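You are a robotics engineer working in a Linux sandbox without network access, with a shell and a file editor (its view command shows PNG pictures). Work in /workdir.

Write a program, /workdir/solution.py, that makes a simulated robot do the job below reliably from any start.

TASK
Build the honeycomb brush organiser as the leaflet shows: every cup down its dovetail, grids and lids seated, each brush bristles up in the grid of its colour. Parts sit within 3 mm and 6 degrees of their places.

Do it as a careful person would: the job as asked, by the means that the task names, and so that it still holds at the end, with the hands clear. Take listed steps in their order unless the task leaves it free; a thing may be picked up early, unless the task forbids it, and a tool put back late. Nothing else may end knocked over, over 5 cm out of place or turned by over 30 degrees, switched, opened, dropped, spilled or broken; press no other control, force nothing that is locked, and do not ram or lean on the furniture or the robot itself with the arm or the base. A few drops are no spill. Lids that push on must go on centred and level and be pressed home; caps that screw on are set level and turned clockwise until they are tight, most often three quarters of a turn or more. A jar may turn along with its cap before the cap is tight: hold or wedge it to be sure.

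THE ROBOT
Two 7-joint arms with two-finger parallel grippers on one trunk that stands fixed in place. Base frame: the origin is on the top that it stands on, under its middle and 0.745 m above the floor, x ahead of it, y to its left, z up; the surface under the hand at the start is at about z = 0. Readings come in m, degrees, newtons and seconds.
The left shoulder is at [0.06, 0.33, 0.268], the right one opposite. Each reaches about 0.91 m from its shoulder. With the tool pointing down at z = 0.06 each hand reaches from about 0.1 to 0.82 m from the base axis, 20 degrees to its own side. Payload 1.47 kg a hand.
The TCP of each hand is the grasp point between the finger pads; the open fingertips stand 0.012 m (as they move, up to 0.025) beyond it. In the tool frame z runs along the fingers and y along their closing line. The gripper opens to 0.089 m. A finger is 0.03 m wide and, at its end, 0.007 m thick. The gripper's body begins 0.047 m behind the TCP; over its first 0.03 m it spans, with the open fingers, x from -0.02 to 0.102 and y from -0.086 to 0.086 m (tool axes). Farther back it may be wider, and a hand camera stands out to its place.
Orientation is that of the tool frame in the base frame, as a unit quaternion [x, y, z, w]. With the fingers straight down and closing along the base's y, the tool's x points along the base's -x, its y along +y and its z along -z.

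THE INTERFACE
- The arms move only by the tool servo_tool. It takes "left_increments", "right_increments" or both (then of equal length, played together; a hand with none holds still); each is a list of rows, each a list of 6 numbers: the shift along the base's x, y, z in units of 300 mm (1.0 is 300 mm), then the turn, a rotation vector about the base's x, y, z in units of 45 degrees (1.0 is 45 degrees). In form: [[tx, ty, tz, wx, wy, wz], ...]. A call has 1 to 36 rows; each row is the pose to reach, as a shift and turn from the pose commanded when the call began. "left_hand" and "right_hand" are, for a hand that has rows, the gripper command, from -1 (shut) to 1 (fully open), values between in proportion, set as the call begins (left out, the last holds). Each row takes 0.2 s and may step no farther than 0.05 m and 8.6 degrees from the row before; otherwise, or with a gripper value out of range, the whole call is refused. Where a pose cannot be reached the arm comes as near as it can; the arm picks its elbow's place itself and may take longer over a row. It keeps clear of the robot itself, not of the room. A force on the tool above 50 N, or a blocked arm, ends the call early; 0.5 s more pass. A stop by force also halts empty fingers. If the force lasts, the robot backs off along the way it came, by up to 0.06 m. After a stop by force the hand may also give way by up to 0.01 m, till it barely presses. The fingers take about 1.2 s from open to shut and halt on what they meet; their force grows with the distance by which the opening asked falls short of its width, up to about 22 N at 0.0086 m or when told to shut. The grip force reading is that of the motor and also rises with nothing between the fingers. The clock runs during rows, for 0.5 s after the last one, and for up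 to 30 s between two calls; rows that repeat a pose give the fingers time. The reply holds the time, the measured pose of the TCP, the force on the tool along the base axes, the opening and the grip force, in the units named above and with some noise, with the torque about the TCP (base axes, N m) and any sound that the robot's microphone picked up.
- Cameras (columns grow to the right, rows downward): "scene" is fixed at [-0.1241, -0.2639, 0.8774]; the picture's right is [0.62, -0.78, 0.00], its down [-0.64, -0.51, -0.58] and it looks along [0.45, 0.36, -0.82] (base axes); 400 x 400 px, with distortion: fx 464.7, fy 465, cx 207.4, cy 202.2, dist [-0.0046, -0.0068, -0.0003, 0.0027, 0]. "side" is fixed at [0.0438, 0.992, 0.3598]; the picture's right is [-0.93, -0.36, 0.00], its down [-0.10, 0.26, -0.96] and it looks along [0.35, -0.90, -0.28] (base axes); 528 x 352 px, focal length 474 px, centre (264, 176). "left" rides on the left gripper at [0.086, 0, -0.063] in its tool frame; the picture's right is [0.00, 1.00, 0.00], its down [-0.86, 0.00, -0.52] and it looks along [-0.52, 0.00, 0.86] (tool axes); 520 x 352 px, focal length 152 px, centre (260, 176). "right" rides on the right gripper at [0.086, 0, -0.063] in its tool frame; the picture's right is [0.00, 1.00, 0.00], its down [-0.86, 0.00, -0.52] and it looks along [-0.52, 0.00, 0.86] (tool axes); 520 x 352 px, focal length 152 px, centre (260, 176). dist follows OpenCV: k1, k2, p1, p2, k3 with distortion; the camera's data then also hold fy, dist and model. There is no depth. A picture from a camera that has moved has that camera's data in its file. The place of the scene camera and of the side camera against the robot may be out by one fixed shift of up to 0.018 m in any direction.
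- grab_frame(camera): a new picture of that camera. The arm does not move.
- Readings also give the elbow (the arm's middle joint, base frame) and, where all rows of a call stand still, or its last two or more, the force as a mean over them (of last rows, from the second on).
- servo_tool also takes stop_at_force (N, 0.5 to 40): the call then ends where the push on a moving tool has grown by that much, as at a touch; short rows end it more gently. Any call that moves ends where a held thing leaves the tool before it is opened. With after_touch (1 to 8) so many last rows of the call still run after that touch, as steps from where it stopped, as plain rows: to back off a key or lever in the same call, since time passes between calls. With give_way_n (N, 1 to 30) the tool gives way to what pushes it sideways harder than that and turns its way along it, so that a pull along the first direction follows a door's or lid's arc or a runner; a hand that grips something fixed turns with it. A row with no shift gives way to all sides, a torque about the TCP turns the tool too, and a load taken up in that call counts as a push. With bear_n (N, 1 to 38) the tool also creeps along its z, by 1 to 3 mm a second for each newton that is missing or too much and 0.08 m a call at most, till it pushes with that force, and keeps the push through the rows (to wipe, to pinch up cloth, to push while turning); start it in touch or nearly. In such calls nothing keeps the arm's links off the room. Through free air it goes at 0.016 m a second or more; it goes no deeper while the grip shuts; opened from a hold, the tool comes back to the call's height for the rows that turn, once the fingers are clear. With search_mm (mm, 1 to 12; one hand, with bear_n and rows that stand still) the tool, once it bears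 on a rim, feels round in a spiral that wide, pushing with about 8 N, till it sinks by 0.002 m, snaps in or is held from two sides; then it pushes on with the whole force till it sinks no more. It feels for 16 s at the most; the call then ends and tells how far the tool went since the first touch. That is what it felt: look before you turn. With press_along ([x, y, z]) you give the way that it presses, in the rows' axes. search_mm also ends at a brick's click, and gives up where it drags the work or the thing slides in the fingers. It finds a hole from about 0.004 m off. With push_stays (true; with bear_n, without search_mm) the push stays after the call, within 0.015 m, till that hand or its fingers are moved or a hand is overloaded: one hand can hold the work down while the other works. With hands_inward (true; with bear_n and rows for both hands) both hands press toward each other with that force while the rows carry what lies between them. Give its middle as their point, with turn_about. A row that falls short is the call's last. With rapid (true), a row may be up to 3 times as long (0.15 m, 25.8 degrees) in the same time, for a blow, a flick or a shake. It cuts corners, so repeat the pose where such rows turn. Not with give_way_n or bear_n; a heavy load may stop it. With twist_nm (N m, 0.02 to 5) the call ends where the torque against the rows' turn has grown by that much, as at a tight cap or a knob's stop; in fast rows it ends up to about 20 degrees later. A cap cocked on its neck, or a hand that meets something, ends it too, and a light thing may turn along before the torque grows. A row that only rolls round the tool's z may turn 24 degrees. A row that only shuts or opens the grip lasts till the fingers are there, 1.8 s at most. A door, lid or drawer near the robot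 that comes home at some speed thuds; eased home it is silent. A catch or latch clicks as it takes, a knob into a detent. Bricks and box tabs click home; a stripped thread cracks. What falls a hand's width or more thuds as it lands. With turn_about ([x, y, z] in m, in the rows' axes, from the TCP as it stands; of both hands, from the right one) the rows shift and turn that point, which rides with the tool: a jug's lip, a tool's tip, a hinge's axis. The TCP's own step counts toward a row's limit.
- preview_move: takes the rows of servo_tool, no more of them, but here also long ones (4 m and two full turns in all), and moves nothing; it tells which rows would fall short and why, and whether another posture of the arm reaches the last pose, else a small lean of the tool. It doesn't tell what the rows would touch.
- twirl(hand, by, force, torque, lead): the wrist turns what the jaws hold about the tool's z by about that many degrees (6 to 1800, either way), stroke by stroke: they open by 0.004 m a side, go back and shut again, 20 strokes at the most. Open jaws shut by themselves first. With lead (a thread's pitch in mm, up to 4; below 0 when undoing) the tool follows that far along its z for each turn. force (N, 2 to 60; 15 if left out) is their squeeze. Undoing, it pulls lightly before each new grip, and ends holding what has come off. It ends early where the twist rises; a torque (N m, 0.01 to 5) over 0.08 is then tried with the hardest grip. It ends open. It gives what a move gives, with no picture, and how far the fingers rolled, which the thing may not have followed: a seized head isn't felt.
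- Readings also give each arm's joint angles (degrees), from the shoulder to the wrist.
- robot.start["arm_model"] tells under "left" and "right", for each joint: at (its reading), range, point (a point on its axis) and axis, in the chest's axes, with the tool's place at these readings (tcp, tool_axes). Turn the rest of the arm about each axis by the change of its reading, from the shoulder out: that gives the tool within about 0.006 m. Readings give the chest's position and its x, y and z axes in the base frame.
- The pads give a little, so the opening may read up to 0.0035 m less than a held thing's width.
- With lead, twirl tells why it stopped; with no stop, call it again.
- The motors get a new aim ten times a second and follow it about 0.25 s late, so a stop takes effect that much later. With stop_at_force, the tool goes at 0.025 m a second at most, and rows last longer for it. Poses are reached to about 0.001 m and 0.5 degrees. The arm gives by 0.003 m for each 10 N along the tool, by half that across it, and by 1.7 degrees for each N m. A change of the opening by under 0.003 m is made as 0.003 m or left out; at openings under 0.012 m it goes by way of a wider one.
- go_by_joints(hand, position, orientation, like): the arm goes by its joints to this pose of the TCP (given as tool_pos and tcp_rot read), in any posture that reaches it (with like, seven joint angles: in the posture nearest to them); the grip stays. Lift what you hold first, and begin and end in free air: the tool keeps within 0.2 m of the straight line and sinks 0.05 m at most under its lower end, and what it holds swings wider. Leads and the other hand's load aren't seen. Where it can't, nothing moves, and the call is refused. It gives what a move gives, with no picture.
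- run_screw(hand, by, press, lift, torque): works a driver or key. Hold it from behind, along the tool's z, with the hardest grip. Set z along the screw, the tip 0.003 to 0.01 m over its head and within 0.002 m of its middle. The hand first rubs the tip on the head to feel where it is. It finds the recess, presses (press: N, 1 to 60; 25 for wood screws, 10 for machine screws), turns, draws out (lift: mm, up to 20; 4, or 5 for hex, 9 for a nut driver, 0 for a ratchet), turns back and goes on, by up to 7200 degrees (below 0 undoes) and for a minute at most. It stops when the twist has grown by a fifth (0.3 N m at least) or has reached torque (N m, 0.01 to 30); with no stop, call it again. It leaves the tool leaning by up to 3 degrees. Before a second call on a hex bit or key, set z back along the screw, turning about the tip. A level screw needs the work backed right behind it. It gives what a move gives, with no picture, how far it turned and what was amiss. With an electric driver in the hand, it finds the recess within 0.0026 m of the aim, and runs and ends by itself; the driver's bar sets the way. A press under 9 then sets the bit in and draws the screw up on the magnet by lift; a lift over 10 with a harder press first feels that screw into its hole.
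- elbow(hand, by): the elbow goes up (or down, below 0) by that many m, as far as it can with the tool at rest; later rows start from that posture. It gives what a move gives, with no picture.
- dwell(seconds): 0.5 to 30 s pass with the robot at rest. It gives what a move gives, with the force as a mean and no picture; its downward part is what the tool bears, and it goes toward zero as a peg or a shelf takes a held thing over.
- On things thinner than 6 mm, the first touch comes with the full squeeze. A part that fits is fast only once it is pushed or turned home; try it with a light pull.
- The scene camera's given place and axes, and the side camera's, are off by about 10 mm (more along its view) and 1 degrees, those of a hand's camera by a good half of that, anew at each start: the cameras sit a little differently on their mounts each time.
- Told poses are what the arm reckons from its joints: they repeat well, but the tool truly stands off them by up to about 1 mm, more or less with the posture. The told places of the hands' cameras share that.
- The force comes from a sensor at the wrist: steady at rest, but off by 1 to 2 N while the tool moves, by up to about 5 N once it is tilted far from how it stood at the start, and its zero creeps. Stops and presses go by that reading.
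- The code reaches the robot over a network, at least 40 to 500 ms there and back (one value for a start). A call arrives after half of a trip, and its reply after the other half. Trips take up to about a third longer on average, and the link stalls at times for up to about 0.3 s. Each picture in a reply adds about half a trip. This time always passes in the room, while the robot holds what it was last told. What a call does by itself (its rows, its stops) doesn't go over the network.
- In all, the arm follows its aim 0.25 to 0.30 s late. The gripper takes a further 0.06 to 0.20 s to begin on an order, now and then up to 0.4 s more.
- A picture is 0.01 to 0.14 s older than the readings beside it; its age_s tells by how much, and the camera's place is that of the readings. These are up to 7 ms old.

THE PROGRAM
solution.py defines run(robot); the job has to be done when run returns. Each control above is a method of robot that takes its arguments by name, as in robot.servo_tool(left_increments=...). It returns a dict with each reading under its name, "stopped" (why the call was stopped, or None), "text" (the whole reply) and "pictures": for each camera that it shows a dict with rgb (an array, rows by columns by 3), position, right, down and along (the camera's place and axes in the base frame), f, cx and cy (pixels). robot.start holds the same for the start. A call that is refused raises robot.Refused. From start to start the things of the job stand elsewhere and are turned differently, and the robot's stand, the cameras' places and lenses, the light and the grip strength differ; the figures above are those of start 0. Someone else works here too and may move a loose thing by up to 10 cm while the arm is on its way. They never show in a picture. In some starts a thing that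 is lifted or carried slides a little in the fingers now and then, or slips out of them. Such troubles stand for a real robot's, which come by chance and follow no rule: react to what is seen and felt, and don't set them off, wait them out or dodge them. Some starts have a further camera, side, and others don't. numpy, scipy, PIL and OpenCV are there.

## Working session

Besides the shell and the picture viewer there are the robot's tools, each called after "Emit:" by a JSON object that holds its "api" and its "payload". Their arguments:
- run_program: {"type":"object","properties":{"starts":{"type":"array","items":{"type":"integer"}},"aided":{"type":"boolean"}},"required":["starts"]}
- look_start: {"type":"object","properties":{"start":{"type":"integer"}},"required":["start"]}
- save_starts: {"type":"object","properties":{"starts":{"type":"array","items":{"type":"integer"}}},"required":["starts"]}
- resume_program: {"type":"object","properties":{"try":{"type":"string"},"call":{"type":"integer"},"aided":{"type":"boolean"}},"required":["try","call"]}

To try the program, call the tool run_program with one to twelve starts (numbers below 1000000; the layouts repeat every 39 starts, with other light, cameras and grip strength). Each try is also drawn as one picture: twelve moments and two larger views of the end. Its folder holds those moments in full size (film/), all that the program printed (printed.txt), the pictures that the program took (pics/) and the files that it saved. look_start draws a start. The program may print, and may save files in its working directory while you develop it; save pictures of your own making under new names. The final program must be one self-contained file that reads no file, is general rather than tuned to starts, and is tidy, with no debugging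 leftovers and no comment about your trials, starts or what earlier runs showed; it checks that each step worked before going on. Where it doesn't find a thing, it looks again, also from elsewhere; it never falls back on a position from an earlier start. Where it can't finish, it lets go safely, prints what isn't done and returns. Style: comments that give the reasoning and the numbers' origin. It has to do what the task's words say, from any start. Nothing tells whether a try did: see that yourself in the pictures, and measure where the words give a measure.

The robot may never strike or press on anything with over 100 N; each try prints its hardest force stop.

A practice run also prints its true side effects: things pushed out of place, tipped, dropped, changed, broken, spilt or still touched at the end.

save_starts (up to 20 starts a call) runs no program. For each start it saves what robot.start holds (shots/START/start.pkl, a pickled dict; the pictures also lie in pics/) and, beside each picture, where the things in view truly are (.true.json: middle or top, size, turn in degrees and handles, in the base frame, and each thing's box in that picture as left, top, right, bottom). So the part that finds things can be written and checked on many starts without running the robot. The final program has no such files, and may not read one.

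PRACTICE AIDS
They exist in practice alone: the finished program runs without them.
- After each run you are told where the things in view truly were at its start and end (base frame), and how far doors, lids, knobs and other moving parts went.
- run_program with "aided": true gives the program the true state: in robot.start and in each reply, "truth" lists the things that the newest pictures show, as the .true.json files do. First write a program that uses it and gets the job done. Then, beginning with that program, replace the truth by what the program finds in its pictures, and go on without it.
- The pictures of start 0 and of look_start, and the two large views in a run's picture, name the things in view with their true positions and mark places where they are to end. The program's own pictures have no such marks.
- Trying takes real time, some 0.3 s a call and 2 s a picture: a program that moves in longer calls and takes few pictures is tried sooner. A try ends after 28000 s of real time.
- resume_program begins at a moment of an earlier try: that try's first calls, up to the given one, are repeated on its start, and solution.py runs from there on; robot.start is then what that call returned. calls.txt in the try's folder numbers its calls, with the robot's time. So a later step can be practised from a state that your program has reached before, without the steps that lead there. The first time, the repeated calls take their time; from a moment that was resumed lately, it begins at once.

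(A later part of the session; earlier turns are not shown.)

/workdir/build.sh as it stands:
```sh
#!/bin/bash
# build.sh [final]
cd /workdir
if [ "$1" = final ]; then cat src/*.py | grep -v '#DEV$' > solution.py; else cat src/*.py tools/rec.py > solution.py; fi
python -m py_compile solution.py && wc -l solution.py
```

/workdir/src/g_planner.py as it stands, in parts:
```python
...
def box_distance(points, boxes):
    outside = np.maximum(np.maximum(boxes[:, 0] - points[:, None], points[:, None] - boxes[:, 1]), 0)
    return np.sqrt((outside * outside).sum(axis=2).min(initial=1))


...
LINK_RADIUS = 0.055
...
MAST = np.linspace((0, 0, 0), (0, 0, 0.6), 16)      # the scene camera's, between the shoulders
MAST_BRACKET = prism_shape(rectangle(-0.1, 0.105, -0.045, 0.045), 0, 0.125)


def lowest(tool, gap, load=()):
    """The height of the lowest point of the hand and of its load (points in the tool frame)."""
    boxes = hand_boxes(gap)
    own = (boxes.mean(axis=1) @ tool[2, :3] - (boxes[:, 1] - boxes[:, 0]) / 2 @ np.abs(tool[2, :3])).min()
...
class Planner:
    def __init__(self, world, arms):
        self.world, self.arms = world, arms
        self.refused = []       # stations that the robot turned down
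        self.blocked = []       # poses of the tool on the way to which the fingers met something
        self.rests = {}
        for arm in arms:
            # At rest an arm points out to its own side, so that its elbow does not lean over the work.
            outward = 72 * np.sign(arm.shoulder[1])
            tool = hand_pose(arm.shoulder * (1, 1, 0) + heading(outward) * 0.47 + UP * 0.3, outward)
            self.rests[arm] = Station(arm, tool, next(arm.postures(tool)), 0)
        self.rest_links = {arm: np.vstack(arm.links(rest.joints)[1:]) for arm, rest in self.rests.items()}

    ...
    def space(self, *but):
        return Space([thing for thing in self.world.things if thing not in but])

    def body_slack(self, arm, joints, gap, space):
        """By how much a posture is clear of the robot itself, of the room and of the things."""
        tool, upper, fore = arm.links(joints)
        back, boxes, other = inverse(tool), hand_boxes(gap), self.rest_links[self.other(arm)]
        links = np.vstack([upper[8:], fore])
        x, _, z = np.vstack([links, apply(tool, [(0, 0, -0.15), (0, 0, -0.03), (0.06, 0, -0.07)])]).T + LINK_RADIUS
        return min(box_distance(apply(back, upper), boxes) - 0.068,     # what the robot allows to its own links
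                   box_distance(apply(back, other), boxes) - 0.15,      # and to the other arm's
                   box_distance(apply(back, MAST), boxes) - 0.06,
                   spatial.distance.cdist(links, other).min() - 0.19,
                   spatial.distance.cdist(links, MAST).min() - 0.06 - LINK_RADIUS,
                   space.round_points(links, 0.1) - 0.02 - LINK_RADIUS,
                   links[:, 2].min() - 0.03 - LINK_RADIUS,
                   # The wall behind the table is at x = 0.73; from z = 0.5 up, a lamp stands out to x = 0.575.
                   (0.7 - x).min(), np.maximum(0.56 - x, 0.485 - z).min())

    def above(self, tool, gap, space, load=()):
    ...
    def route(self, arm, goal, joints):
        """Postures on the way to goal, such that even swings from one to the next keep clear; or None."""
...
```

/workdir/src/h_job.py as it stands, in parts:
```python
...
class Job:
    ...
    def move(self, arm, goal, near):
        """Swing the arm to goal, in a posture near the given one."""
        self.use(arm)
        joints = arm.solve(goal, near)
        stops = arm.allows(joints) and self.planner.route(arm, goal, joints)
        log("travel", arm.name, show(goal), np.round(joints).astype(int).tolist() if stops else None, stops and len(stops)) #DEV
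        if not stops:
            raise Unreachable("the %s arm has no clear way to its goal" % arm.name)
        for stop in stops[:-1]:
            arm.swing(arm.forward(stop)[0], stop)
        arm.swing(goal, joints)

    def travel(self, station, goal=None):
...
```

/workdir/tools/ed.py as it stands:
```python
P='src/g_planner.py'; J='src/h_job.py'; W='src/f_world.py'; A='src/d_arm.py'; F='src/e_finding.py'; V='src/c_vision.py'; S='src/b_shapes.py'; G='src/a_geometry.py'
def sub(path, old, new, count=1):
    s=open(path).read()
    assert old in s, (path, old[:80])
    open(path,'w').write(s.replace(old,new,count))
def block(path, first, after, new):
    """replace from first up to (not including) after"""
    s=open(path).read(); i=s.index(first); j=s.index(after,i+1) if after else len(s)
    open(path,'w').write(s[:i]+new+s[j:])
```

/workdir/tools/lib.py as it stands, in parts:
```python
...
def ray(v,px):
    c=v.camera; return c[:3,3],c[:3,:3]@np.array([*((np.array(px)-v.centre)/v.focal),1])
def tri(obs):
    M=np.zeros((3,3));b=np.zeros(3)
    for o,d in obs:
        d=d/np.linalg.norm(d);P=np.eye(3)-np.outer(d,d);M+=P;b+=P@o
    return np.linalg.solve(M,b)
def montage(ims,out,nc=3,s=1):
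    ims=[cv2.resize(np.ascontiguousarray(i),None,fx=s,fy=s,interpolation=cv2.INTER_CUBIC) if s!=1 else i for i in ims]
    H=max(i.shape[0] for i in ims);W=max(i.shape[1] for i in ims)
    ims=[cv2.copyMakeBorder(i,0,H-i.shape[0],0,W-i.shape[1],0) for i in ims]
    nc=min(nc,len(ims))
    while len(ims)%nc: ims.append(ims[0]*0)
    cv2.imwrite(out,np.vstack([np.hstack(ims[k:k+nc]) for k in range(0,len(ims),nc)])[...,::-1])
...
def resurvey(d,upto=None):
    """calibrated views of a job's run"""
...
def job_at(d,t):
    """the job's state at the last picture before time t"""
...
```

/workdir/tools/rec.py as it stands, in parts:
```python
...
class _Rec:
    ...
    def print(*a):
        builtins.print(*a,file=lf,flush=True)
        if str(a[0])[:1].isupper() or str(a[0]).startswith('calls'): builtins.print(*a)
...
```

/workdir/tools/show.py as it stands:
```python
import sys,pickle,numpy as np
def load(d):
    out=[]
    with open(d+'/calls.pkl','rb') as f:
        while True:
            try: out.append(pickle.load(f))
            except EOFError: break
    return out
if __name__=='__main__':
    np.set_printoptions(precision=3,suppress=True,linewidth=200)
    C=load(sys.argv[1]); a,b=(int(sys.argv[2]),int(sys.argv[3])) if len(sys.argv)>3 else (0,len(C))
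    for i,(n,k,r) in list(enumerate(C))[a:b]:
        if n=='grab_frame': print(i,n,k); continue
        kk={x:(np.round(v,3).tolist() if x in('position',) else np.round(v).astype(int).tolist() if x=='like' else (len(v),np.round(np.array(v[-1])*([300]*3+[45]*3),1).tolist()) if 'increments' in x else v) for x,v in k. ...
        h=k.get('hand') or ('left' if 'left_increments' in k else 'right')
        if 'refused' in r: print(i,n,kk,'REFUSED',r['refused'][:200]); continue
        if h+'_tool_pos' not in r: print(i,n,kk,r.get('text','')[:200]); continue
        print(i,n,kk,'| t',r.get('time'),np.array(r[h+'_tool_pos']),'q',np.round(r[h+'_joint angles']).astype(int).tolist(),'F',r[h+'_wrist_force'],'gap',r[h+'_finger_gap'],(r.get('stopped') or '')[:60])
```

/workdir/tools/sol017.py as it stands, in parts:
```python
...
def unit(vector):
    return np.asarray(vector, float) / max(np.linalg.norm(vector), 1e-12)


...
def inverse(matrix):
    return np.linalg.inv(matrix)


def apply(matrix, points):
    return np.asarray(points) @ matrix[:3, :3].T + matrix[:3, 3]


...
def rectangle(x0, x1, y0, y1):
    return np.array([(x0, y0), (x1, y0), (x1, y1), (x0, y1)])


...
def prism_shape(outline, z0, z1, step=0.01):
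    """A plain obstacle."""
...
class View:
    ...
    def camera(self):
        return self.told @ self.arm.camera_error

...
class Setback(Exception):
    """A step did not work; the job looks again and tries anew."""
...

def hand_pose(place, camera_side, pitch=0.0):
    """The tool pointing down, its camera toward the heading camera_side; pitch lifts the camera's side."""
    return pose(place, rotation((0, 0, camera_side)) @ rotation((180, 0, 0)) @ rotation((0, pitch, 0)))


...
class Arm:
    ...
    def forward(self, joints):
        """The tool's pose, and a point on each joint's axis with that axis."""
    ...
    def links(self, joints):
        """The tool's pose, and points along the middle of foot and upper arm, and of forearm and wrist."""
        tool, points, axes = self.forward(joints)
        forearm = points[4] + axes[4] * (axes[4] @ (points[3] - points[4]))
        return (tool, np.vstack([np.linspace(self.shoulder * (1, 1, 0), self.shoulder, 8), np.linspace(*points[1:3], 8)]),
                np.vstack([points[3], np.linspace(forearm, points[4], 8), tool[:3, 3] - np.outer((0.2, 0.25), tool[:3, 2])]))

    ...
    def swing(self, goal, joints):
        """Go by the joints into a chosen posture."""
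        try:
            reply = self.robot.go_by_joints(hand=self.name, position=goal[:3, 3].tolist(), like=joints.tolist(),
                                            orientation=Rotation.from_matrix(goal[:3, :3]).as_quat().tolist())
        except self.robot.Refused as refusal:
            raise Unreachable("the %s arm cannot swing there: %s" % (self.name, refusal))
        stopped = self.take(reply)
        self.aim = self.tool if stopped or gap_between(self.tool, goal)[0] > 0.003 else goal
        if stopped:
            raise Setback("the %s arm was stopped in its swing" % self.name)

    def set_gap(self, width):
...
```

Emit:
{"api": "run_program", "payload": {"starts": [27,26], "aided": true}}

```text
start 27: the program ran to its end; ended at 183 s after 75 calls; force stops 0; side effects: none; picture: runs/028_start27/film.png
truly, at the start (base frame, m): honeycomb stand middle [0.3, 0.2, 0.036], turned -90.0 degrees; tall hexagon cup middle [0.278, 0.391, 0.054], turned -151.0 degrees; black brush grid middle [0.408, 0.039, 0.022], turned -97.0 degrees; black eye brush middle [0.365, -0.066, 0.088], turned -90.0 degrees; black eye brush middle [0.408, -0.111, 0.088], turned -90.0 degrees; black eye brush middle [0.365, -0.156, 0.088], turned -90.0 degrees; tall hexagon cup middle [0.396, 0.358, 0.052], turned -47.0 degrees; purple brush grid middle [0.317, -0.025, 0.022], turned -90.0 degrees; purple cheek brush middle [0.408, -0.066, 0.088], turned -90.0 degrees; purple cheek brush middle [0.365, -0.111, 0.088], turned -90.0 degrees; purple cheek brush middle [0.408, -0.156, 0.088], turned -90.0 degrees; medium hexagon cup middle [0.272, 0.478, 0.043], turned 7.0 degrees; hexagon lid middle [0.25, 0.005, 0.022], turned -90.0 degrees; medium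 hexagon cup middle [0.415, 0.494, 0.043], turned 178.0 degrees; hexagon lid middle [0.25, -0.075, 0.022], turned -90.0 degrees; low hexagon cup middle [0.235, 0.608, 0.029], turned -116.0 degrees
truly, at the end (base frame, m): honeycomb stand middle [0.3, 0.2, 0.036], turned -90.0 degrees; tall hexagon cup middle [0.278, 0.391, 0.054], turned -151.0 degrees; black brush grid middle [0.408, 0.039, 0.022], turned -97.0 degrees; black eye brush middle [0.365, -0.066, 0.088], turned -90.0 degrees; black eye brush middle [0.408, -0.111, 0.088], turned -90.0 degrees; black eye brush middle [0.365, -0.156, 0.088], turned -90.0 degrees; tall hexagon cup middle [0.396, 0.358, 0.052], turned -47.0 degrees; purple brush grid middle [0.317, -0.025, 0.022], turned -90.0 degrees; purple cheek brush middle [0.408, -0.066, 0.088], turned -90.0 degrees; purple cheek brush middle [0.365, -0.111, 0.088], turned -90.0 degrees; purple cheek brush middle [0.408, -0.156, 0.088], turned -90.0 degrees; medium hexagon cup middle [0.272, 0.478, 0.043], turned 7.0 degrees; hexagon lid middle [0.25, 0.005, 0.022], turned -90.0 degrees; medium hexagon cup middle [0.415, 0.494, 0.043], turned 178.0 degrees; hexagon lid middle [0.25, -0.075, 0.022], turned -90.0 degrees; low hexagon cup middle [0.235, 0.608, 0.029], turned -116.0 degrees
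View (0.33, -0.38, 0.38) 190 55 True
View (0.27, -0.12, 0.4) 180 70 True
View (0.3, -0.12, 0.3) 150 70 True
View (0.28, -0.55, 0.4) 230 70 True
View (0.3, -0.45, 0.35) 90 60 True
View (0.38, -0.3, 0.35) 100 60 True
View (0.25, 0.1, 0.42) 150 70 True
View (0.35, 0.35, 0.4) 180 55 True
View (0.28, 0.55, 0.4) 140 70 True
View (0.3, 0.45, 0.35) 270 60 True
Not done: these parts are not in their places: tall, tall, medium, medium, low, low, lid, lid, lid, lid, black grid, purple grid, black brush, black brush, black brush, purple brush, purple brush, purple brush.
VERDICT ta 190.4,-6 t13 y-17 | ta 143.2,-6 t13 y-77 | me 329.0,-4 t0 y97 | me 229.9,-4 t0 y-83 | lo 383.7,-7 t13 y94 | lo 433.5,-7 t13 y34 | li 221.5,-42 t0 y0 | li 168.6,-42 t0 y0 | li 150.6,-64 t0 y0 | li 252.9,-64 t0 y0 | bg 197.5,-86 t0 y-7 | pg 200.6,-86 t0 y0 | bb 281.4,-8 t0 y0 | bb 304.1,-8 t0 y0 | bb 294.2,-8 t0 y0 | pb 234.9,-8 t0 y0 | pb 257.0,-8 t0 y0 | pb 251.1,-8 t0 y0
calls 75 sim 182.7 real 159 cpu 33

start 26: the program ran to its end; ended at 149 s after 75 calls; force stops 0; side effects: none; picture: runs/028_start26/film.png
truly, at the start (base frame, m): honeycomb stand middle [0.294, 0.098, 0.036], turned -118.0 degrees; tall hexagon cup middle [0.182, 0.27, 0.054], turned 92.0 degrees; black brush grid middle [0.343, -0.117, 0.022], turned -96.0 degrees; black eye brush middle [0.316, -0.181, 0.088], turned -96.0 degrees; black eye brush middle [0.354, -0.23, 0.088], turned -96.0 degrees; black eye brush middle [0.306, -0.27, 0.088], turned -96.0 degrees; tall hexagon cup middle [0.414, 0.281, 0.05], turned -141.0 degrees; purple brush grid middle [0.272, -0.135, 0.022], turned -96.0 degrees; purple cheek brush middle [0.358, -0.185, 0.088], turned -96.0 degrees; purple cheek brush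 middle [0.311, -0.225, 0.088], turned -96.0 degrees; purple cheek brush middle [0.349, -0.275, 0.088], turned -96.0 degrees; medium hexagon cup middle [0.229, 0.361, 0.043], turned 1.0 degrees; hexagon lid middle [0.189, -0.085, 0.022], turned 129.0 degrees; medium hexagon cup middle [0.299, 0.466, 0.043], turned 93.0 degrees; hexagon lid middle [0.159, -0.176, 0.019], turned -81.0 degrees; low hexagon cup middle [0.179, 0.45, 0.032], turned 124.0 degrees
truly, at the end (base frame, m): honeycomb stand middle [0.294, 0.098, 0.036], turned -118.0 degrees; tall hexagon cup middle [0.182, 0.27, 0.054], turned 92.0 degrees; black brush grid middle [0.343, -0.117, 0.022], turned -96.0 degrees; black eye brush middle [0.316, -0.181, 0.088], turned -96.0 degrees; black eye brush middle [0.354, -0.23, 0.088], turned -96.0 degrees; black eye brush middle [0.306, -0.27, 0.088], turned -96.0 degrees; tall hexagon cup middle [0.414, 0.281, 0.05], turned -141.0 degrees; purple brush grid middle [0.272, -0.135, 0.022], turned -96.0 degrees; purple cheek brush middle [0.358, -0.185, 0.088], turned -96.0 degrees; purple cheek brush middle [0.311, -0.225, 0.088], turned -96.0 degrees; purple cheek brush middle [0.349, -0.275, 0.088], turned -96.0 degrees; medium hexagon cup middle [0.229, 0.361, 0.043], turned 1.0 degrees; hexagon lid middle [0.189, -0.085, 0.022], turned 129.0 degrees; medium hexagon cup middle [0.299, 0.466, 0.043], turned 93.0 degrees; hexagon lid middle [0.159, -0.176, 0.019], turned -81.0 degrees; low hexagon cup middle [0.179, 0.45, 0.032], turned 124.0 degrees
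View (0.33, -0.38, 0.38) 190 55 True
View (0.27, -0.12, 0.4) 180 70 True
View (0.3, -0.12, 0.3) 150 70 True
View (0.28, -0.55, 0.4) 230 70 True
View (0.3, -0.45, 0.35) 90 60 True
View (0.38, -0.3, 0.35) 100 60 True
View (0.25, 0.1, 0.42) 150 70 True
View (0.35, 0.35, 0.4) 180 55 True
View (0.28, 0.55, 0.4) 140 70 True
View (0.3, 0.45, 0.35) 270 60 True
Not done: these parts are not in their places: tall, tall, medium, medium, low, low, lid, lid, lid, lid, black grid, purple grid, black brush, black brush, black brush, purple brush, purple brush, purple brush.
VERDICT ta 243.9,-8 t11 y-83 | ta 194.4,-8 t11 y-143 | me 309.8,-4 t0 y119 | me 236.2,-4 t0 y-61 | lo 322.2,-4 t0 y2 | lo 359.7,-4 t0 y-58 | li 240.5,-42 t0 y7 | li 188.5,-42 t0 y7 | li 158.1,-64 t0 y7 | li 263.9,-64 t0 y7 | bg 216.9,-86 t0 y22 | pg 194.7,-86 t0 y22 | bb 269.6,-8 t0 y0 | bb 290.8,-8 t0 y0 | bb 287.6,-8 t0 y0 | pb 227.8,-8 t0 y0 | pb 246.3,-8 t0 y0 | pb 248.9,-8 t0 y0
calls 75 sim 148.9 real 143 cpu 34
```

```bash
cd /workdir && ./build.sh && cat > /tmp/l6.py <<'EOF'
from lib import *
C,A,V,stand=resurvey('runs/028_start27'); V=V[-10:]
ims=[]
for k,v in enumerate(V):
    im=np.uint8(np.clip((v.rgb/255)**.7*255,0,255)); cv2.putText(im,str(k),(5,20),0,.6,(255,0,0),2); ims.append(im); print(k,v.camera[:3,3],v.camera[:3,2])
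montage(ims,'v/a.png',3)
EOF
./py /tmp/l6.py
```

```text
2572 solution.py
0 [ 0.331 -0.382  0.382] [ 0.982  0.184 -0.046]
1 [ 0.27  -0.122  0.402] [0.977 0.012 0.212]
2 [ 0.299 -0.122  0.302] [ 0.853 -0.476  0.216]
3 [ 0.282 -0.552  0.402] [0.618 0.756 0.215]
4 [ 0.298 -0.451  0.353] [ 0.013 -0.999  0.04 ]
5 [ 0.377 -0.302  0.352] [ 0.187 -0.982  0.04 ]
6 [0.259 0.098 0.423] [ 0.855 -0.48   0.197]
7 [0.359 0.352 0.401] [ 0.998  0.008 -0.065]
8 [0.288 0.546 0.403] [ 0.759 -0.62   0.2  ]
9 [0.298 0.459 0.351] [-0.012  1.     0.026]
```

View /workdir/v/a.png

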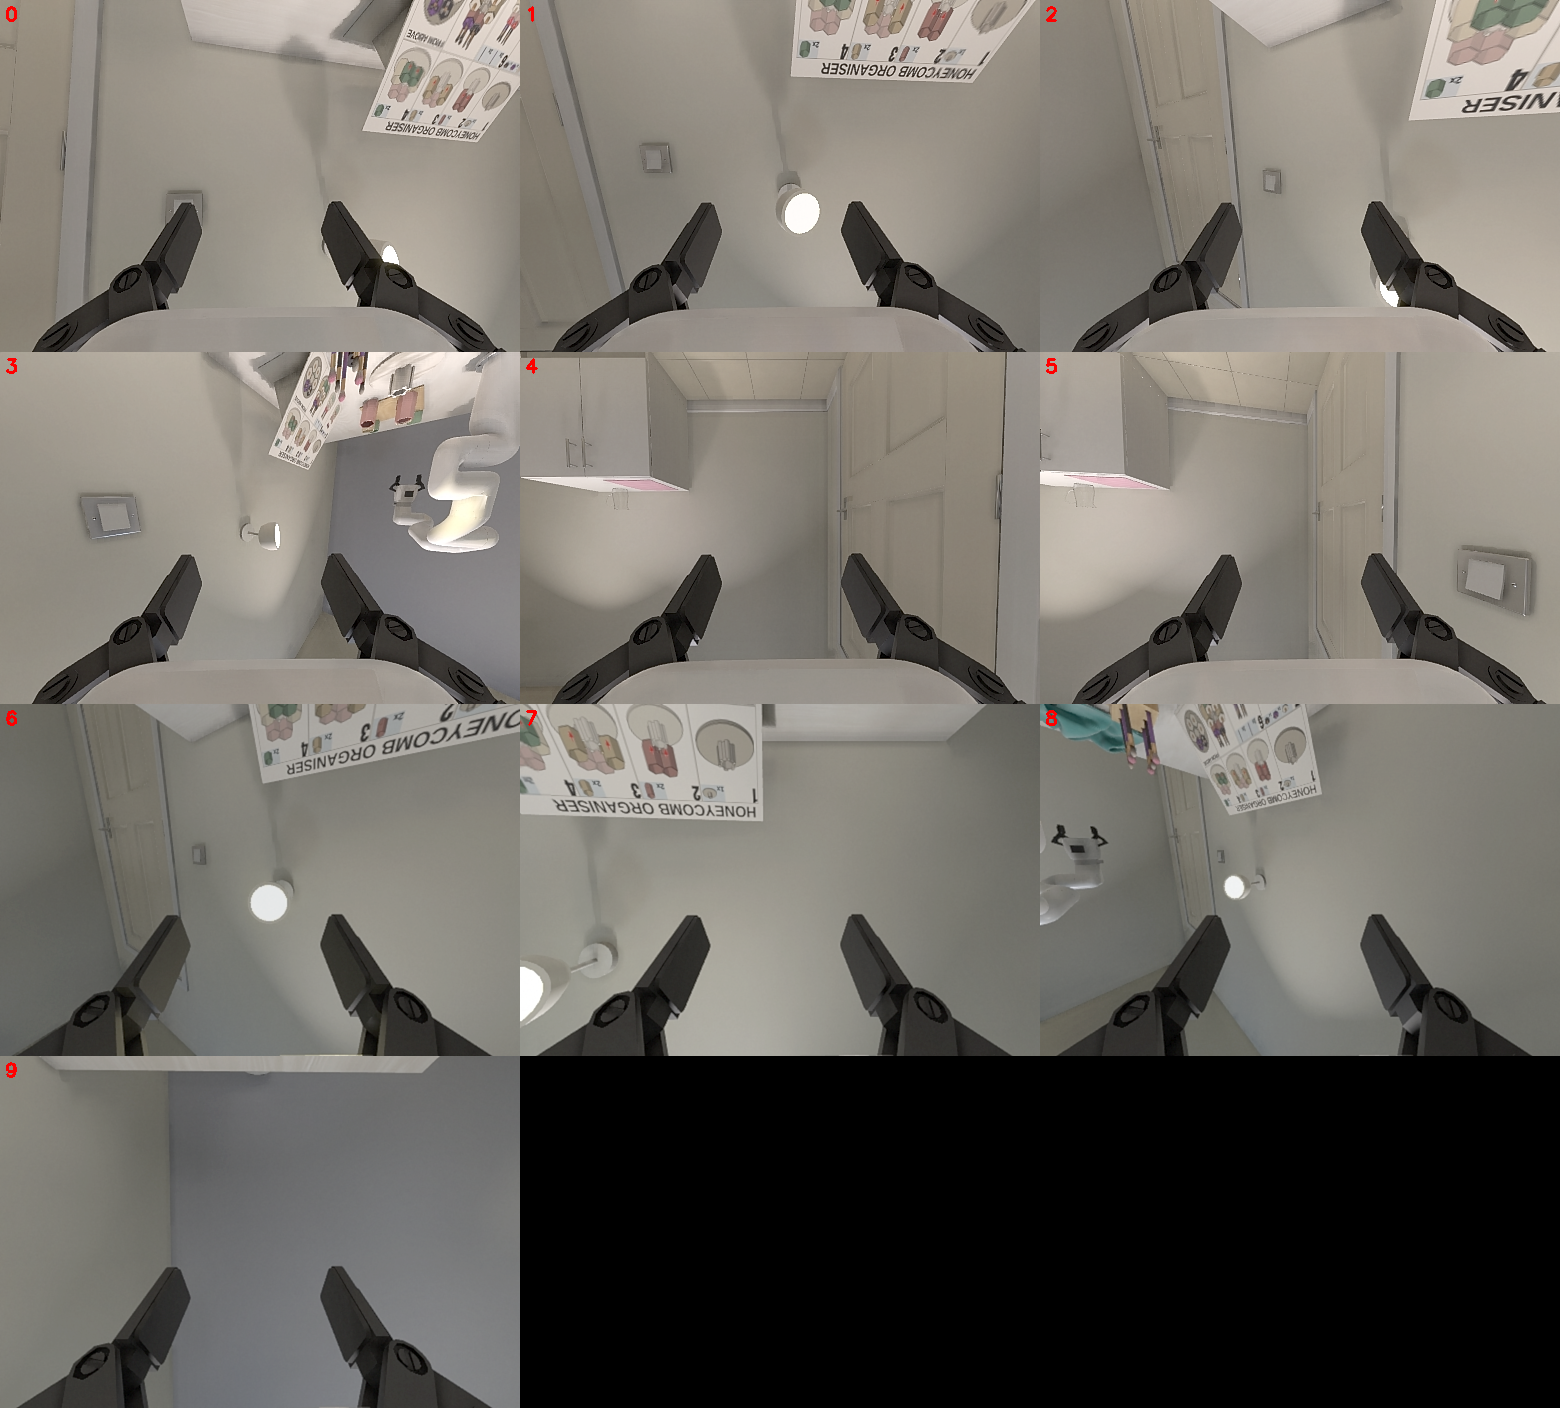

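```bash
cd /workdir && cat > /tmp/l7.py <<'EOF'
from lib import *
for d in ('runs/028_start27','runs/028_start26'):
    C,A,V,stand=resurvey(d); V=V[-10:]; obs=[]; areas=[]
    for k in (1,3,6,8):
        v=V[k]; m=(v.rgb.min(axis=2)>0.93*np.percentile(v.rgb[140:260,150:330].min(axis=2),99.9))
        m[:135]=0; m[270:]=0; m[:,:130]=0; m[:,345:]=0
        lab,n=ndimage.label(m); big=np.argmax(np.bincount(lab.ravel())[1:])+1
        yy,xx=np.nonzero(lab==big); obs.append(ray(v,(xx.mean(),yy.mean()))); areas.append((k,len(xx),xx.mean().round(),yy.mean().round(),np.ptp(yy)+1))
    p=tri(obs); print(d,'disc',p,areas,[round(1000*np.linalg.norm(np.cross(p-o,unit(u)))) for o,u in obs])
    for (k,_,_,_,h) in areas: print('  dia',h*apply(inverse(V[k].camera),p)[2]/V[k].focal)
    if d.endswith('27'):
        print('switch',tri([ray(V[k],px) for k,px in ((1,(135,158)),(3,(114,165)),(2,(232,181)),(5,(445,226)))]))
        print('rose',tri([ray(V[k],px) for k,px in ((3,(250,181)),(7,(77,255)),(8,(218,178)))]))
EOF
./py /tmp/l7.py
```

```text
runs/028_start27 disc [ 0.594 -0.065  0.561] [(1, 1072, np.float64(282.0), np.float64(213.0), np.int64(40)), (3, 93, np.float64(277.0), np.float64(183.0), np.int64(24)), (6, 968, np.float64(268.0), np.float64(199.0), np.int64(36)), (8, 300, np.float64(194.0), np.float64(183.0), np.int64(22))] [2, 2, 2, 2]
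  dia 0.09220996118022548
  dia 0.09366678449915215
  dia 0.09269545905766384
  dia 0.09280996383776408
switch [ 0.743 -0.496  0.45 ]
rose [ 0.728 -0.075  0.565]
runs/028_start26 disc [ 0.547 -0.166  0.56 ] [(1, 1657, np.float64(237.0), np.float64(227.0), np.int64(46)), (3, 146, np.float64(274.0), np.float64(196.0), np.int64(29)), (6, 878, np.float64(228.0), np.float64(199.0), np.int64(34)), (8, 266, np.float64(175.0), np.float64(183.0), np.int64(21))] [2, 2, 1, 2]
  dia 0.0923327207010246
  dia 0.09331718460549397
  dia 0.09230157145528567
  dia 0.09445495416760462
```

```bash
cd /workdir && ./py - <<'EOF'
from ed import *
sub(P,'''MAST_BRACKET = prism_shape(rectangle(-0.1, 0.105, -0.045, 0.045), 0, 0.125)
''','''MAST_BRACKET = prism_shape(rectangle(-0.1, 0.105, -0.045, 0.045), 0, 0.125)
# The wall is at x = 0.735, and its spotlight, 0.1 m across, faces out at (0.595, -0.065, 0.56). The robot may
# stand 0.05 m nearer, 0.11 m to either side and turned by 6 degrees. These bounds add 25 mm to all that.
WALL, WALL_SLANT = 0.68, 0.1
LAMP = np.array([[(0.5, -0.25, 0.485), (0.75, 0.12, 0.635)]])
''')
sub(P,'''        x, _, z = np.vstack([links, apply(tool, [(0, 0, -0.15), (0, 0, -0.03), (0.06, 0, -0.07)])]).T + LINK_RADIUS
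''','''        whole = np.vstack([links, apply(tool, [(0, 0, -0.15), (0, 0, -0.03), (0.06, 0, -0.07)])])
''')
sub(P,'''                   # The wall behind the table is at x = 0.73; from z = 0.5 up, a lamp stands out to x = 0.575.
                   (0.7 - x).min(), np.maximum(0.56 - x, 0.485 - z).min())
''','''                   (WALL - WALL_SLANT * np.abs(whole[:, 1]) - whole[:, 0]).min() - LINK_RADIUS,
                   box_distance(whole, LAMP) - LINK_RADIUS,
                   *(np.linalg.norm(fore[-1] - wrist) - 0.06 for wrist in self.bumps))
''')
sub(P,'''        self.rests = {}
''','''        self.bumps = []         # where the wrist was when a swing met something
        self.rests = {}
''')
sub(A,'''def hand_pose(''','''class Blocked(Unreachable):
    """The arm has met something on its way."""


def hand_pose(''')
sub(A,'''        if stopped:
            raise Setback("the %s arm was stopped in its swing" % self.name)
''','''        if stopped and "left the tool" in stopped:
            raise Setback("the %s hand has lost its part" % self.name)
        if stopped:
            raise Blocked("the %s arm was stopped in its swing" % self.name)
''')
sub(J,'''        for stop in stops[:-1]:
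            arm.swing(arm.forward(stop)[0], stop)
        arm.swing(goal, joints)
''','''        for stop in stops:
            before = arm.tool, arm.joints
            try:
                arm.swing(goal if stop is stops[-1] else arm.forward(stop)[0], stop)
            except Blocked:     # go back the way it came, and keep away from there
                self.planner.bumps.append(arm.links(arm.joints)[2][-1])
                arm.swing(*before)
                raise
''')
EOF
./build.sh; (./py tools/dry.py 0 1 2 3 4 5 6 7 8 9 10 11 12 13 14 15 16 17 18 19 > /tmp/d1.txt 2>&1 &  ./py tools/dry.py 20 21 22 23 24 25 26 27 28 29 30 31 32 33 34 35 36 37 38 > /tmp/d2.txt 2>&1 &) ; for s in 24 29 38 ; do echo == $s; grep -n -B7 -A3 -E "Setback|REFUSED" runs/027_start$s/log.txt | cut -c1-190; done | head -120
```

```text
2589 solution.py
== 24
123-257 sight low 0.71 74 like 1.00 d(0.8 0.2 0.3|0.5 0.4 -0.4)
124-257 rail [[0, -30, -30, -30, -30, -30], [-30, -30, -30, -30, -30, -30]]
125-258 sight low 0.74 79 like 1.00 d(0.4 -0.6 0.7|0.1 -0.4 0.4)
126-258 rail [[0, -30, -30, -30, -30, -30], [-30, -30, -30, -30, -30, -30]]
127-261 down d(-0.3 -0.0 0.1|-0.0 -0.2 -0.1) [-0.4  0.1  0.5]
128-263 grip 0.0512 [-0.4  0.1  0.2]
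129-265 travel left (0.222 0.262 0.190 y-82 t180) [-55, -50, 45, 152, -145, -72, 139] 2
130:   REFUSED go_by_joints it found no way there; nothing moved
131:   REFUSED go_by_joints it found no way there; nothing moved
132:   REFUSED go_by_joints it found no way there; nothing moved
133:Setback: the left arm cannot swing there: it found no way there; nothing moved.
134-271 travel left (0.222 0.262 0.190 y-82 t180) [101, -50, -45, 152, 145, -72, -105] 4
135:   REFUSED go_by_joints it found no way there; nothing moved
136-282   free 0.73 > 0.73 84 d(-0.3 0.6 0.2|-0.3 -0.6 0.1)
137-282 held low d(-0.7 0.8 0.2|-0.2 -0.6 0.1) 
138-282 hub 0.86 83 d(1.3 -1.3 0.0|0.0 0.0 -0.3)
== 29
176-365 lower 5 d(1.2 1.2 48.9|0.2 0.5 0.2) [-0.4 -0.1  0. ]
177-366 lower 10 d(1.3 0.8 48.4|0.1 0.4 0.2) [ 0.1  0.1 -0.5]
178-370 entry [ 1.4 -1.2  0. ] d(1.3 -0.9 -0.3|-0.1 -0.1 0.2) [-0.4 -0.2 -0.2]
179-371 lower 5 d(1.2 -1.2 51.2|0.2 0.3 0.1) [-1.6 -0.5  0.7]
180-373 lower 10 d(0.1 -2.3 34.5|0.0 0.4 0.1) [-2.7 -2.4 -1.7]
181-374 lower 12 d(-0.1 -2.8 34.1|0.3 0.3 0.3) [-0.9 -1.3  0.1]
182-376 lower 25 d(-0.6 -2.1 13.6|0.6 0.4 0.7) [-0.8  0.7 -0.7]
183:Setback: the low does not go down into its place.
184-379 travel left (0.286 0.172 0.190 y-175 t180) [35, -38, 0, 157, 0, 61, 55] 1
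185-380   free 0.38 > 0.60 88 d(-2.1 0.7 -3.1|0.1 4.1 0.4)
186-380 slid
== 38
60-175 sight tall 0.75 70 like 0.85 d(-0.3 0.3 0.7|0.2 0.1 -0.0)
61-175 rail [[0, -24, -19, -17, -23, -30], [-30, -30, -30, -30, -30, -30]]
62-177 sight tall 0.84 73 like 0.85 d(-0.0 -0.1 0.2|0.0 -0.0 -0.0)
63-177 rail [[0, -23, -19, -18, -23, -30], [-30, -30, -30, -30, -30, -30]]
64-181 down d(0.3 0.0 0.2|-0.0 0.1 0.4) [-2.5 -3.   2. ]
65-183 grip 0.0513 [-2.7 -2.8  2.1]
66-185 travel left (0.355 0.091 0.216 y-73 t135) [50, 17, 0, 101, -17, 104, 159] 1
67:   REFUSED go_by_joints it found no way there; nothing moved
68-194   free 0.76 > 0.77 67 d(0.5 1.1 -0.5|-0.2 -0.0 0.1)
69-194 held tall d(0.4 1.2 -0.4|-0.2 -0.0 0.1) 
70-194 hub 0.88 23 d(-0.4 0.0 0.0|0.0 0.0 0.0)
--
230-485 hub 0.82 19 d(0.1 0.2 0.0|0.0 -0.0 0.1)
231-485 whole 0.73 211 d(-0.2 0.5 -0.0|-0.0 -0.0 -0.0)
232-485 seated? black grid 0.76 68 d(1.9 0.2 1.1|-1.2 1.3 0.6) home 0.75 d(1.3 0.4 -0.0|-0.0 0.0 -0.3)
233-485 PICK purple grid (0.308 -0.076 0.008 y32 t1) left grasp (0.000 0.000 0.039 y0 t0) cost 0.0 0.4 0.3  to (0.351 0.106 0.095 y17 t0)
234-485 travel left (0.309 -0.075 0.220 y-91 t179) [58, 1, 0, 117, 1, 62, 90] 1
235-490 sight purple grid 0.69 53 like 1.00 d(-0.3 -0.1 -0.6|0.5 -0.6 -0.3)
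236-493 sight purple grid 0.20 69 like 0.56 d(0.3 0.2 0.1|0.4 -1.1 -0.1)
237:Setback: the purple grid is not where it was.
238-496 travel left (0.205 0.777 0.300 y-146 t180) [-72, -2, 0, 107, 0, 75, 0] 2
239-503 travel right (0.308 -0.076 0.208 y131 t175) [49, -20, 0, 141, -6, 61, 101] 2
240-509 travel right (0.308 -0.076 0.208 y161 t175) [48, -23, 0, 143, -5, 58, 70] 1
--
277-578 hub 0.76 74 d(0.1 0.2 -0.0|-0.0 -0.0 0.0)
278-578 base 0.73 66 d(0.3 0.2 0.0|-0.0 -0.0 -0.3) 
279-581   free 0.57 > 0.67 33 d(1.2 0.6 -1.3|0.0 -11.3 -1.1)
280-581 slid
281-581 held lid d(-4.3 0.6 -1.1|0.0 -11.3 -1.1) 
282-581 hub 0.71 66 d(-0.1 0.1 0.0|0.0 0.0 -0.1)
283-581 base 0.73 66 d(-0.2 -0.2 0.0|0.0 0.0 0.2) 
284:Setback: the part or its place has shifted.
285-584 travel right (0.321 0.196 0.188 y-39 t176) [65, 25, 0, 90, -4, 66, -69] 1
286-585   free 0.62 > 0.70 34 d(0.1 -0.3 -0.3|0.3 14.8 0.8)
287-585 held lid d(0.3 0.4 -0.2|-0.1 0.2 -0.1) 
```

```bash
cd /workdir && sed -n 160,215p runs/027_start29/log.txt | cut -c1-170; echo; sed -n 268,305p runs/027_start38/log.txt | cut -c1-170
```

```text
339 rail [[0, -22, -21, -20, -19, -19], [-30, -30, -30, -30, -30, -30]]
341 sight low 0.56 77 like 1.00 d(-0.1 0.3 0.8|0.4 -0.1 0.2)
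341 rail [[0, -30, -26, -25, -28, -29], [-30, -30, -30, -30, -30, -30]]
343 down d(0.1 -0.1 0.1|-0.4 -0.1 0.0) [-0.5 -0.1  0.1]
345 grip 0.0513 [ 0.1 -0.4  0.1]
348 travel left (0.286 0.171 0.190 y177 t180) [35, -38, 0, 156, 0, 62, 55] 1
351   free 0.66 > 0.66 87 d(-0.3 0.7 0.0|0.1 -0.5 0.2)
351 held low d(-0.6 0.7 0.0|0.1 -0.4 0.2) 
351 hub 0.78 83 d(0.3 0.0 0.0|0.0 0.0 -0.2)
353   free 0.61 > 0.62 90 d(-0.5 0.8 0.3|0.0 -0.6 0.2)
353 held low d(-0.7 0.7 0.1|0.1 -0.5 0.2) 
353 hub 0.77 82 d(0.0 -0.2 0.0|0.0 0.0 -0.0)
358 entry [ 0. -0.  0.] d(0.1 0.6 -0.1|-0.1 -0.2 -0.3) [-0.1 -0.5 -0.2]
359 lower 5 d(0.6 0.1 50.7|-0.1 -0.2 -0.3) [-2.3  0.4  4.6]
360 lower 10 d(0.5 -0.1 49.7|-0.1 -0.1 -0.3) [ 0.   0.2 -0.7]
364 entry [1.2 1.4 0. ] d(1.1 1.4 0.2|0.2 0.5 0.2) [-0.4 -0.1 -0.5]
365 lower 5 d(1.2 1.2 48.9|0.2 0.5 0.2) [-0.4 -0.1  0. ]
366 lower 10 d(1.3 0.8 48.4|0.1 0.4 0.2) [ 0.1  0.1 -0.5]
370 entry [ 1.4 -1.2  0. ] d(1.3 -0.9 -0.3|-0.1 -0.1 0.2) [-0.4 -0.2 -0.2]
371 lower 5 d(1.2 -1.2 51.2|0.2 0.3 0.1) [-1.6 -0.5  0.7]
373 lower 10 d(0.1 -2.3 34.5|0.0 0.4 0.1) [-2.7 -2.4 -1.7]
374 lower 12 d(-0.1 -2.8 34.1|0.3 0.3 0.3) [-0.9 -1.3  0.1]
376 lower 25 d(-0.6 -2.1 13.6|0.6 0.4 0.7) [-0.8  0.7 -0.7]
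Setback: the low does not go down into its place.
379 travel left (0.286 0.172 0.190 y-175 t180) [35, -38, 0, 157, 0, 61, 55] 1
380   free 0.38 > 0.60 88 d(-2.1 0.7 -3.1|0.1 4.1 0.4)
380 slid
380 held low d(1.1 0.6 -3.5|0.1 4.1 0.4) 
380 hub 0.80 85 d(0.1 0.1 0.0|0.0 0.0 0.2)
382   free 0.62 > 0.62 89 d(0.5 0.0 -0.6|-0.1 -0.0 0.2)
382 held low d(0.3 0.1 -0.4|-0.1 -0.0 0.2) 
382 hub 0.70 81 d(-0.3 0.2 0.0|0.0 0.0 -0.2)
386 entry [ 0. -0.  0.] d(0.0 0.1 0.0|-0.1 -0.1 0.4) [ 0.  -0.3 -0.1]
388 lower 5 d(-0.3 -0.9 29.0|-0.1 -0.1 0.4) [-0.3 -1.1 -0.3]
390 lower 12 d(-0.3 -0.9 1.1|0.1 -0.2 0.4) [-0.9 -1.4  1.8]
395 hub 0.76 75 d(0.4 -0.3 0.0|0.0 -0.0 0.3)
395 seated? low 0.56 45 d(-0.5 -0.7 -2.0|-0.4 -0.7 -0.3) home 0.50 d(0.2 -0.0 -0.0|-0.0 -0.0 -0.1)
395 rail after [0, 2, -1, -1, -1, -2] mouth 12
395 PICK lid (0.231 -0.178 0.008 y-3 t2) left grasp (0.000 0.000 0.039 y-30 t0) cost 0.0 0.0 0.9  to (0.272 0.223 0.051 y49 t0)
395 travel left (0.233 -0.177 0.220 y-91 t178) [71, 13, 0, 103, 2, 65, 37] 1
402 sight lid 0.80 37 like 1.00 d(0.3 0.4 0.2|0.2 0.2 0.0)
405 sight lid 0.63 48 like 1.00 d(0.3 -0.1 -0.5|0.8 1.0 -0.6)
409 down d(0.5 0.1 0.4|0.2 0.1 -0.3) [ 0.3 -0.5 -0.2]
410 grip 0.0147 [-0.2 -0.4  0.5]
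413 travel left (0.272 0.223 0.169 y161 t180) [27, -47, 0, 165, 0, 62, 46] 1
416   free 0.59 > 0.65 35 d(-2.7 0.6 1.3|-0.0 4.2 -1.2)
416 held lid d(-2.0 0.6 0.1|-0.1 -0.5 -1.1) 
416 hub 0.79 81 d(-0.4 0.0 0.0|0.0 -0.0 0.5)
416 base 0.56 38 d(0.1 -0.0 0.0|0.0 0.0 0.3) 
418   free 0.69 > 0.72 35 d(-2.5 0.6 1.1|0.0 4.0 -0.6)
418 held lid d(1.2 0.5 0.4|-0.0 0.6 -0.6) 
418 hub 0.76 76 d(0.0 0.0 0.0|-0.0 0.0 -0.1)
418 base 0.72 26 d(-0.3 0.1 0.0|0.0 0.0 0.3) 
420   free 0.64 > 0.74 35 d(-2.5 0.6 1.2|0.1 3.8 -0.7)
420 slid
420 held lid d(-0.8 0.5 1.1|0.1 3.8 -0.7) 

567 down d(-0.1 0.6 0.3|0.0 0.2 -0.3) [ 0.3 -1.3 -0.1]
569 grip 0.0147 [ 0.4 -1.3  0. ]
572 travel right (0.318 0.199 0.189 y-43 t165) [69, 29, 0, 83, -14, 73, -63] 1
575   free 0.56 > 0.62 36 d(0.6 0.2 -1.7|0.0 2.2 0.5)
575 held lid d(-0.1 -0.0 -0.5|-0.0 0.5 1.0) 
575 hub 0.78 77 d(-0.2 -0.1 0.0|0.0 -0.0 -0.0)
575 base 0.63 80 d(0.3 -0.0 -0.0|0.0 -0.0 -0.6) 
578   free 0.64 > 0.68 34 d(0.7 0.2 -1.9|-0.1 3.9 -1.7)
578 held lid d(-0.6 0.6 -0.0|0.1 1.0 -2.3) 
578 hub 0.76 74 d(0.1 0.2 -0.0|-0.0 -0.0 0.0)
578 base 0.73 66 d(0.3 0.2 0.0|-0.0 -0.0 -0.3) 
581   free 0.57 > 0.67 33 d(1.2 0.6 -1.3|0.0 -11.3 -1.1)
581 slid
581 held lid d(-4.3 0.6 -1.1|0.0 -11.3 -1.1) 
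581 hub 0.71 66 d(-0.1 0.1 0.0|0.0 0.0 -0.1)
581 base 0.73 66 d(-0.2 -0.2 0.0|0.0 0.0 0.2) 
Setback: the part or its place has shifted.
584 travel right (0.321 0.196 0.188 y-39 t176) [65, 25, 0, 90, -4, 66, -69] 1
585   free 0.62 > 0.70 34 d(0.1 -0.3 -0.3|0.3 14.8 0.8)
585 held lid d(0.3 0.4 -0.2|-0.1 0.2 -0.1) 
585 hub 0.68 68 d(0.2 -0.2 0.0|0.0 0.0 -0.1)
585 base 0.65 73 d(-0.4 0.3 -0.0|0.0 -0.0 0.5) 
588   free 0.57 > 0.66 34 d(0.0 -0.3 -0.5|0.3 15.1 0.2)
588 held lid d(0.6 0.2 -0.1|-0.1 0.2 -0.8) 
588 hub 0.75 60 d(-0.1 0.0 0.0|0.0 0.0 0.3)
588 base 0.70 58 d(0.5 -0.3 0.0|-0.0 0.0 -0.4) 
592 entry [-0.  0.  0.] d(-0.2 -0.2 -0.2|-0.3 -0.3 -0.5) [-0.5 -0.1 -0.1]
594 lower 5 d(0.9 -0.4 7.6|-0.3 -0.3 -0.5) [0.2 0.3 0.5]
595 lower 10 d(1.4 0.3 7.3|-0.2 -0.4 -0.5) [0.4 0.3 1. ]
599 entry [ 1.2 -1.2  0. ] d(0.8 -0.9 -0.7|0.1 0.1 -0.0) [ 0.  -0.1 -0.1]
600 lower 5 d(2.4 -0.5 7.0|0.3 -0.1 -0.0) [ 0.  -0.5  0.3]
602 lower 10 d(1.0 0.3 2.3|0.0 -0.0 0.3) [-2.  -0.3  6.9]
603 lower 12 d(0.6 1.5 1.8|0.2 -0.1 0.2) [-4.2 -3.6 15. ]
609 hub 0.71 76 d(0.4 0.1 0.0|0.0 0.0 0.3)
609 seated? lid 0.75 53 d(0.3 0.7 0.4|-1.6 0.3 -1.7) home 0.69 d(0.5 0.4 0.0|-0.0 -0.0 -0.3)
609 PICK lid (0.208 -0.215 0.006 y-152 t14) right grasp (0.000 -0.000 0.039 y-150 t0) cost 0.0 0.7 0.9 F to (0.300 0.092 0.073 y-163 t0)
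609 travel right (0.191 -0.215 0.161 y122 t166) [97, -37, -20, 161, 148, -56, -139] 3
619 sight lid 0.86 47 like 1.00 d(0.1 0.0 1.4|-0.8 0.1 0.6)
```

```bash
cd /workdir && for i in $(seq 56); do pgrep -f tools/dry.py >/dev/null || break; sleep 10; done; wc -l /tmp/d1.txt /tmp/d2.txt
```

```text
   19 /tmp/d1.txt
   18 /tmp/d2.txt
   37 total
```

```bash
cd /workdir; for i in $(seq 30); do pgrep -f tools/dry.py >/dev/null || break; sleep 5; done; wc -l /tmp/d1.txt /tmp/d2.txt; cat /tmp/d1.txt /tmp/d2.txt | awk '{s=$1" "$3" "$5; n=0; for(i=6;i<=NF;i++){ if($i ~ /NO/ || $i ~ /:[1-9]/) {s=s" "$i" "$(i+1); n++}}; if(n) print s}' | cut -c1-200; grep -c Traceback /tmp/d1.txt /tmp/d2.txt; grep -n "LAMP\|bumps\|Blocked" src/*.py | cut -c1-150
```

```text
   20 /tmp/d1.txt
   19 /tmp/d2.txt
   39 total
34 23 73s meL:1.0/0.6/0.4 [2]
36 44 81s meL:1.0/0.0/0.5 [2]
/tmp/d1.txt:0
/tmp/d2.txt:0
src/d_arm.py:14:class Blocked(Unreachable):
src/d_arm.py:167:            raise Blocked("the %s arm was stopped in its swing" % self.name)
src/g_planner.py:102:LAMP = np.array([[(0.5, -0.25, 0.485), (0.75, 0.12, 0.635)]])
src/g_planner.py:173:        self.bumps = []         # where the wrist was when a swing met something
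src/g_planner.py:207:                   box_distance(whole, LAMP) - LINK_RADIUS,
src/g_planner.py:208:                   *(np.linalg.norm(fore[-1] - wrist) - 0.06 for wrist in self.bumps))
src/h_job.py:130:            except Blocked:     # go back the way it came, and keep away from there
src/h_job.py:131:                self.planner.bumps.append(arm.links(arm.joints)[2][-1])
```

```bash
cd /workdir && cat > /tmp/l8.py <<'EOF'
from lib import *
J=job_at('runs/027_start26',588.5); P=J.planner; a=J.arms[1]
sp=P.space(a.held)
q0=np.array([-16,-25,-1,129,29,96,56.]); q1=np.array([37,9,0,93,31,94,62.])
print([round(1000*P.body_slack(a,q,.01,sp)) for q in np.linspace(q0,q1,9)])
a.joints=q0; a.tool=a.forward(q0)[0]
r=P.route(a,a.forward(q1)[0],q1); print(r and [x.round().tolist() for x in r])
if r:
    L=np.array([.547,-.166,.56])
    print('nearest to true lamp centre', min(np.linalg.norm(a.links(q)[2]-L,axis=1).min() for x,y in zip([q0]+r,r) for q in np.linspace(x,y,30)))
EOF
./py /tmp/l8.py; ./build.sh
```

```text
[25, 25, 25, -2, -43, -53, -54, -48, -32]
[[10.0, -20.0, -0.0, 111.0, 30.0, 95.0, 59.0], [37.0, 9.0, 0.0, 93.0, 31.0, 94.0, 62.0]]
nearest to true lamp centre 0.08365832995561923
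2589 solution.py
```

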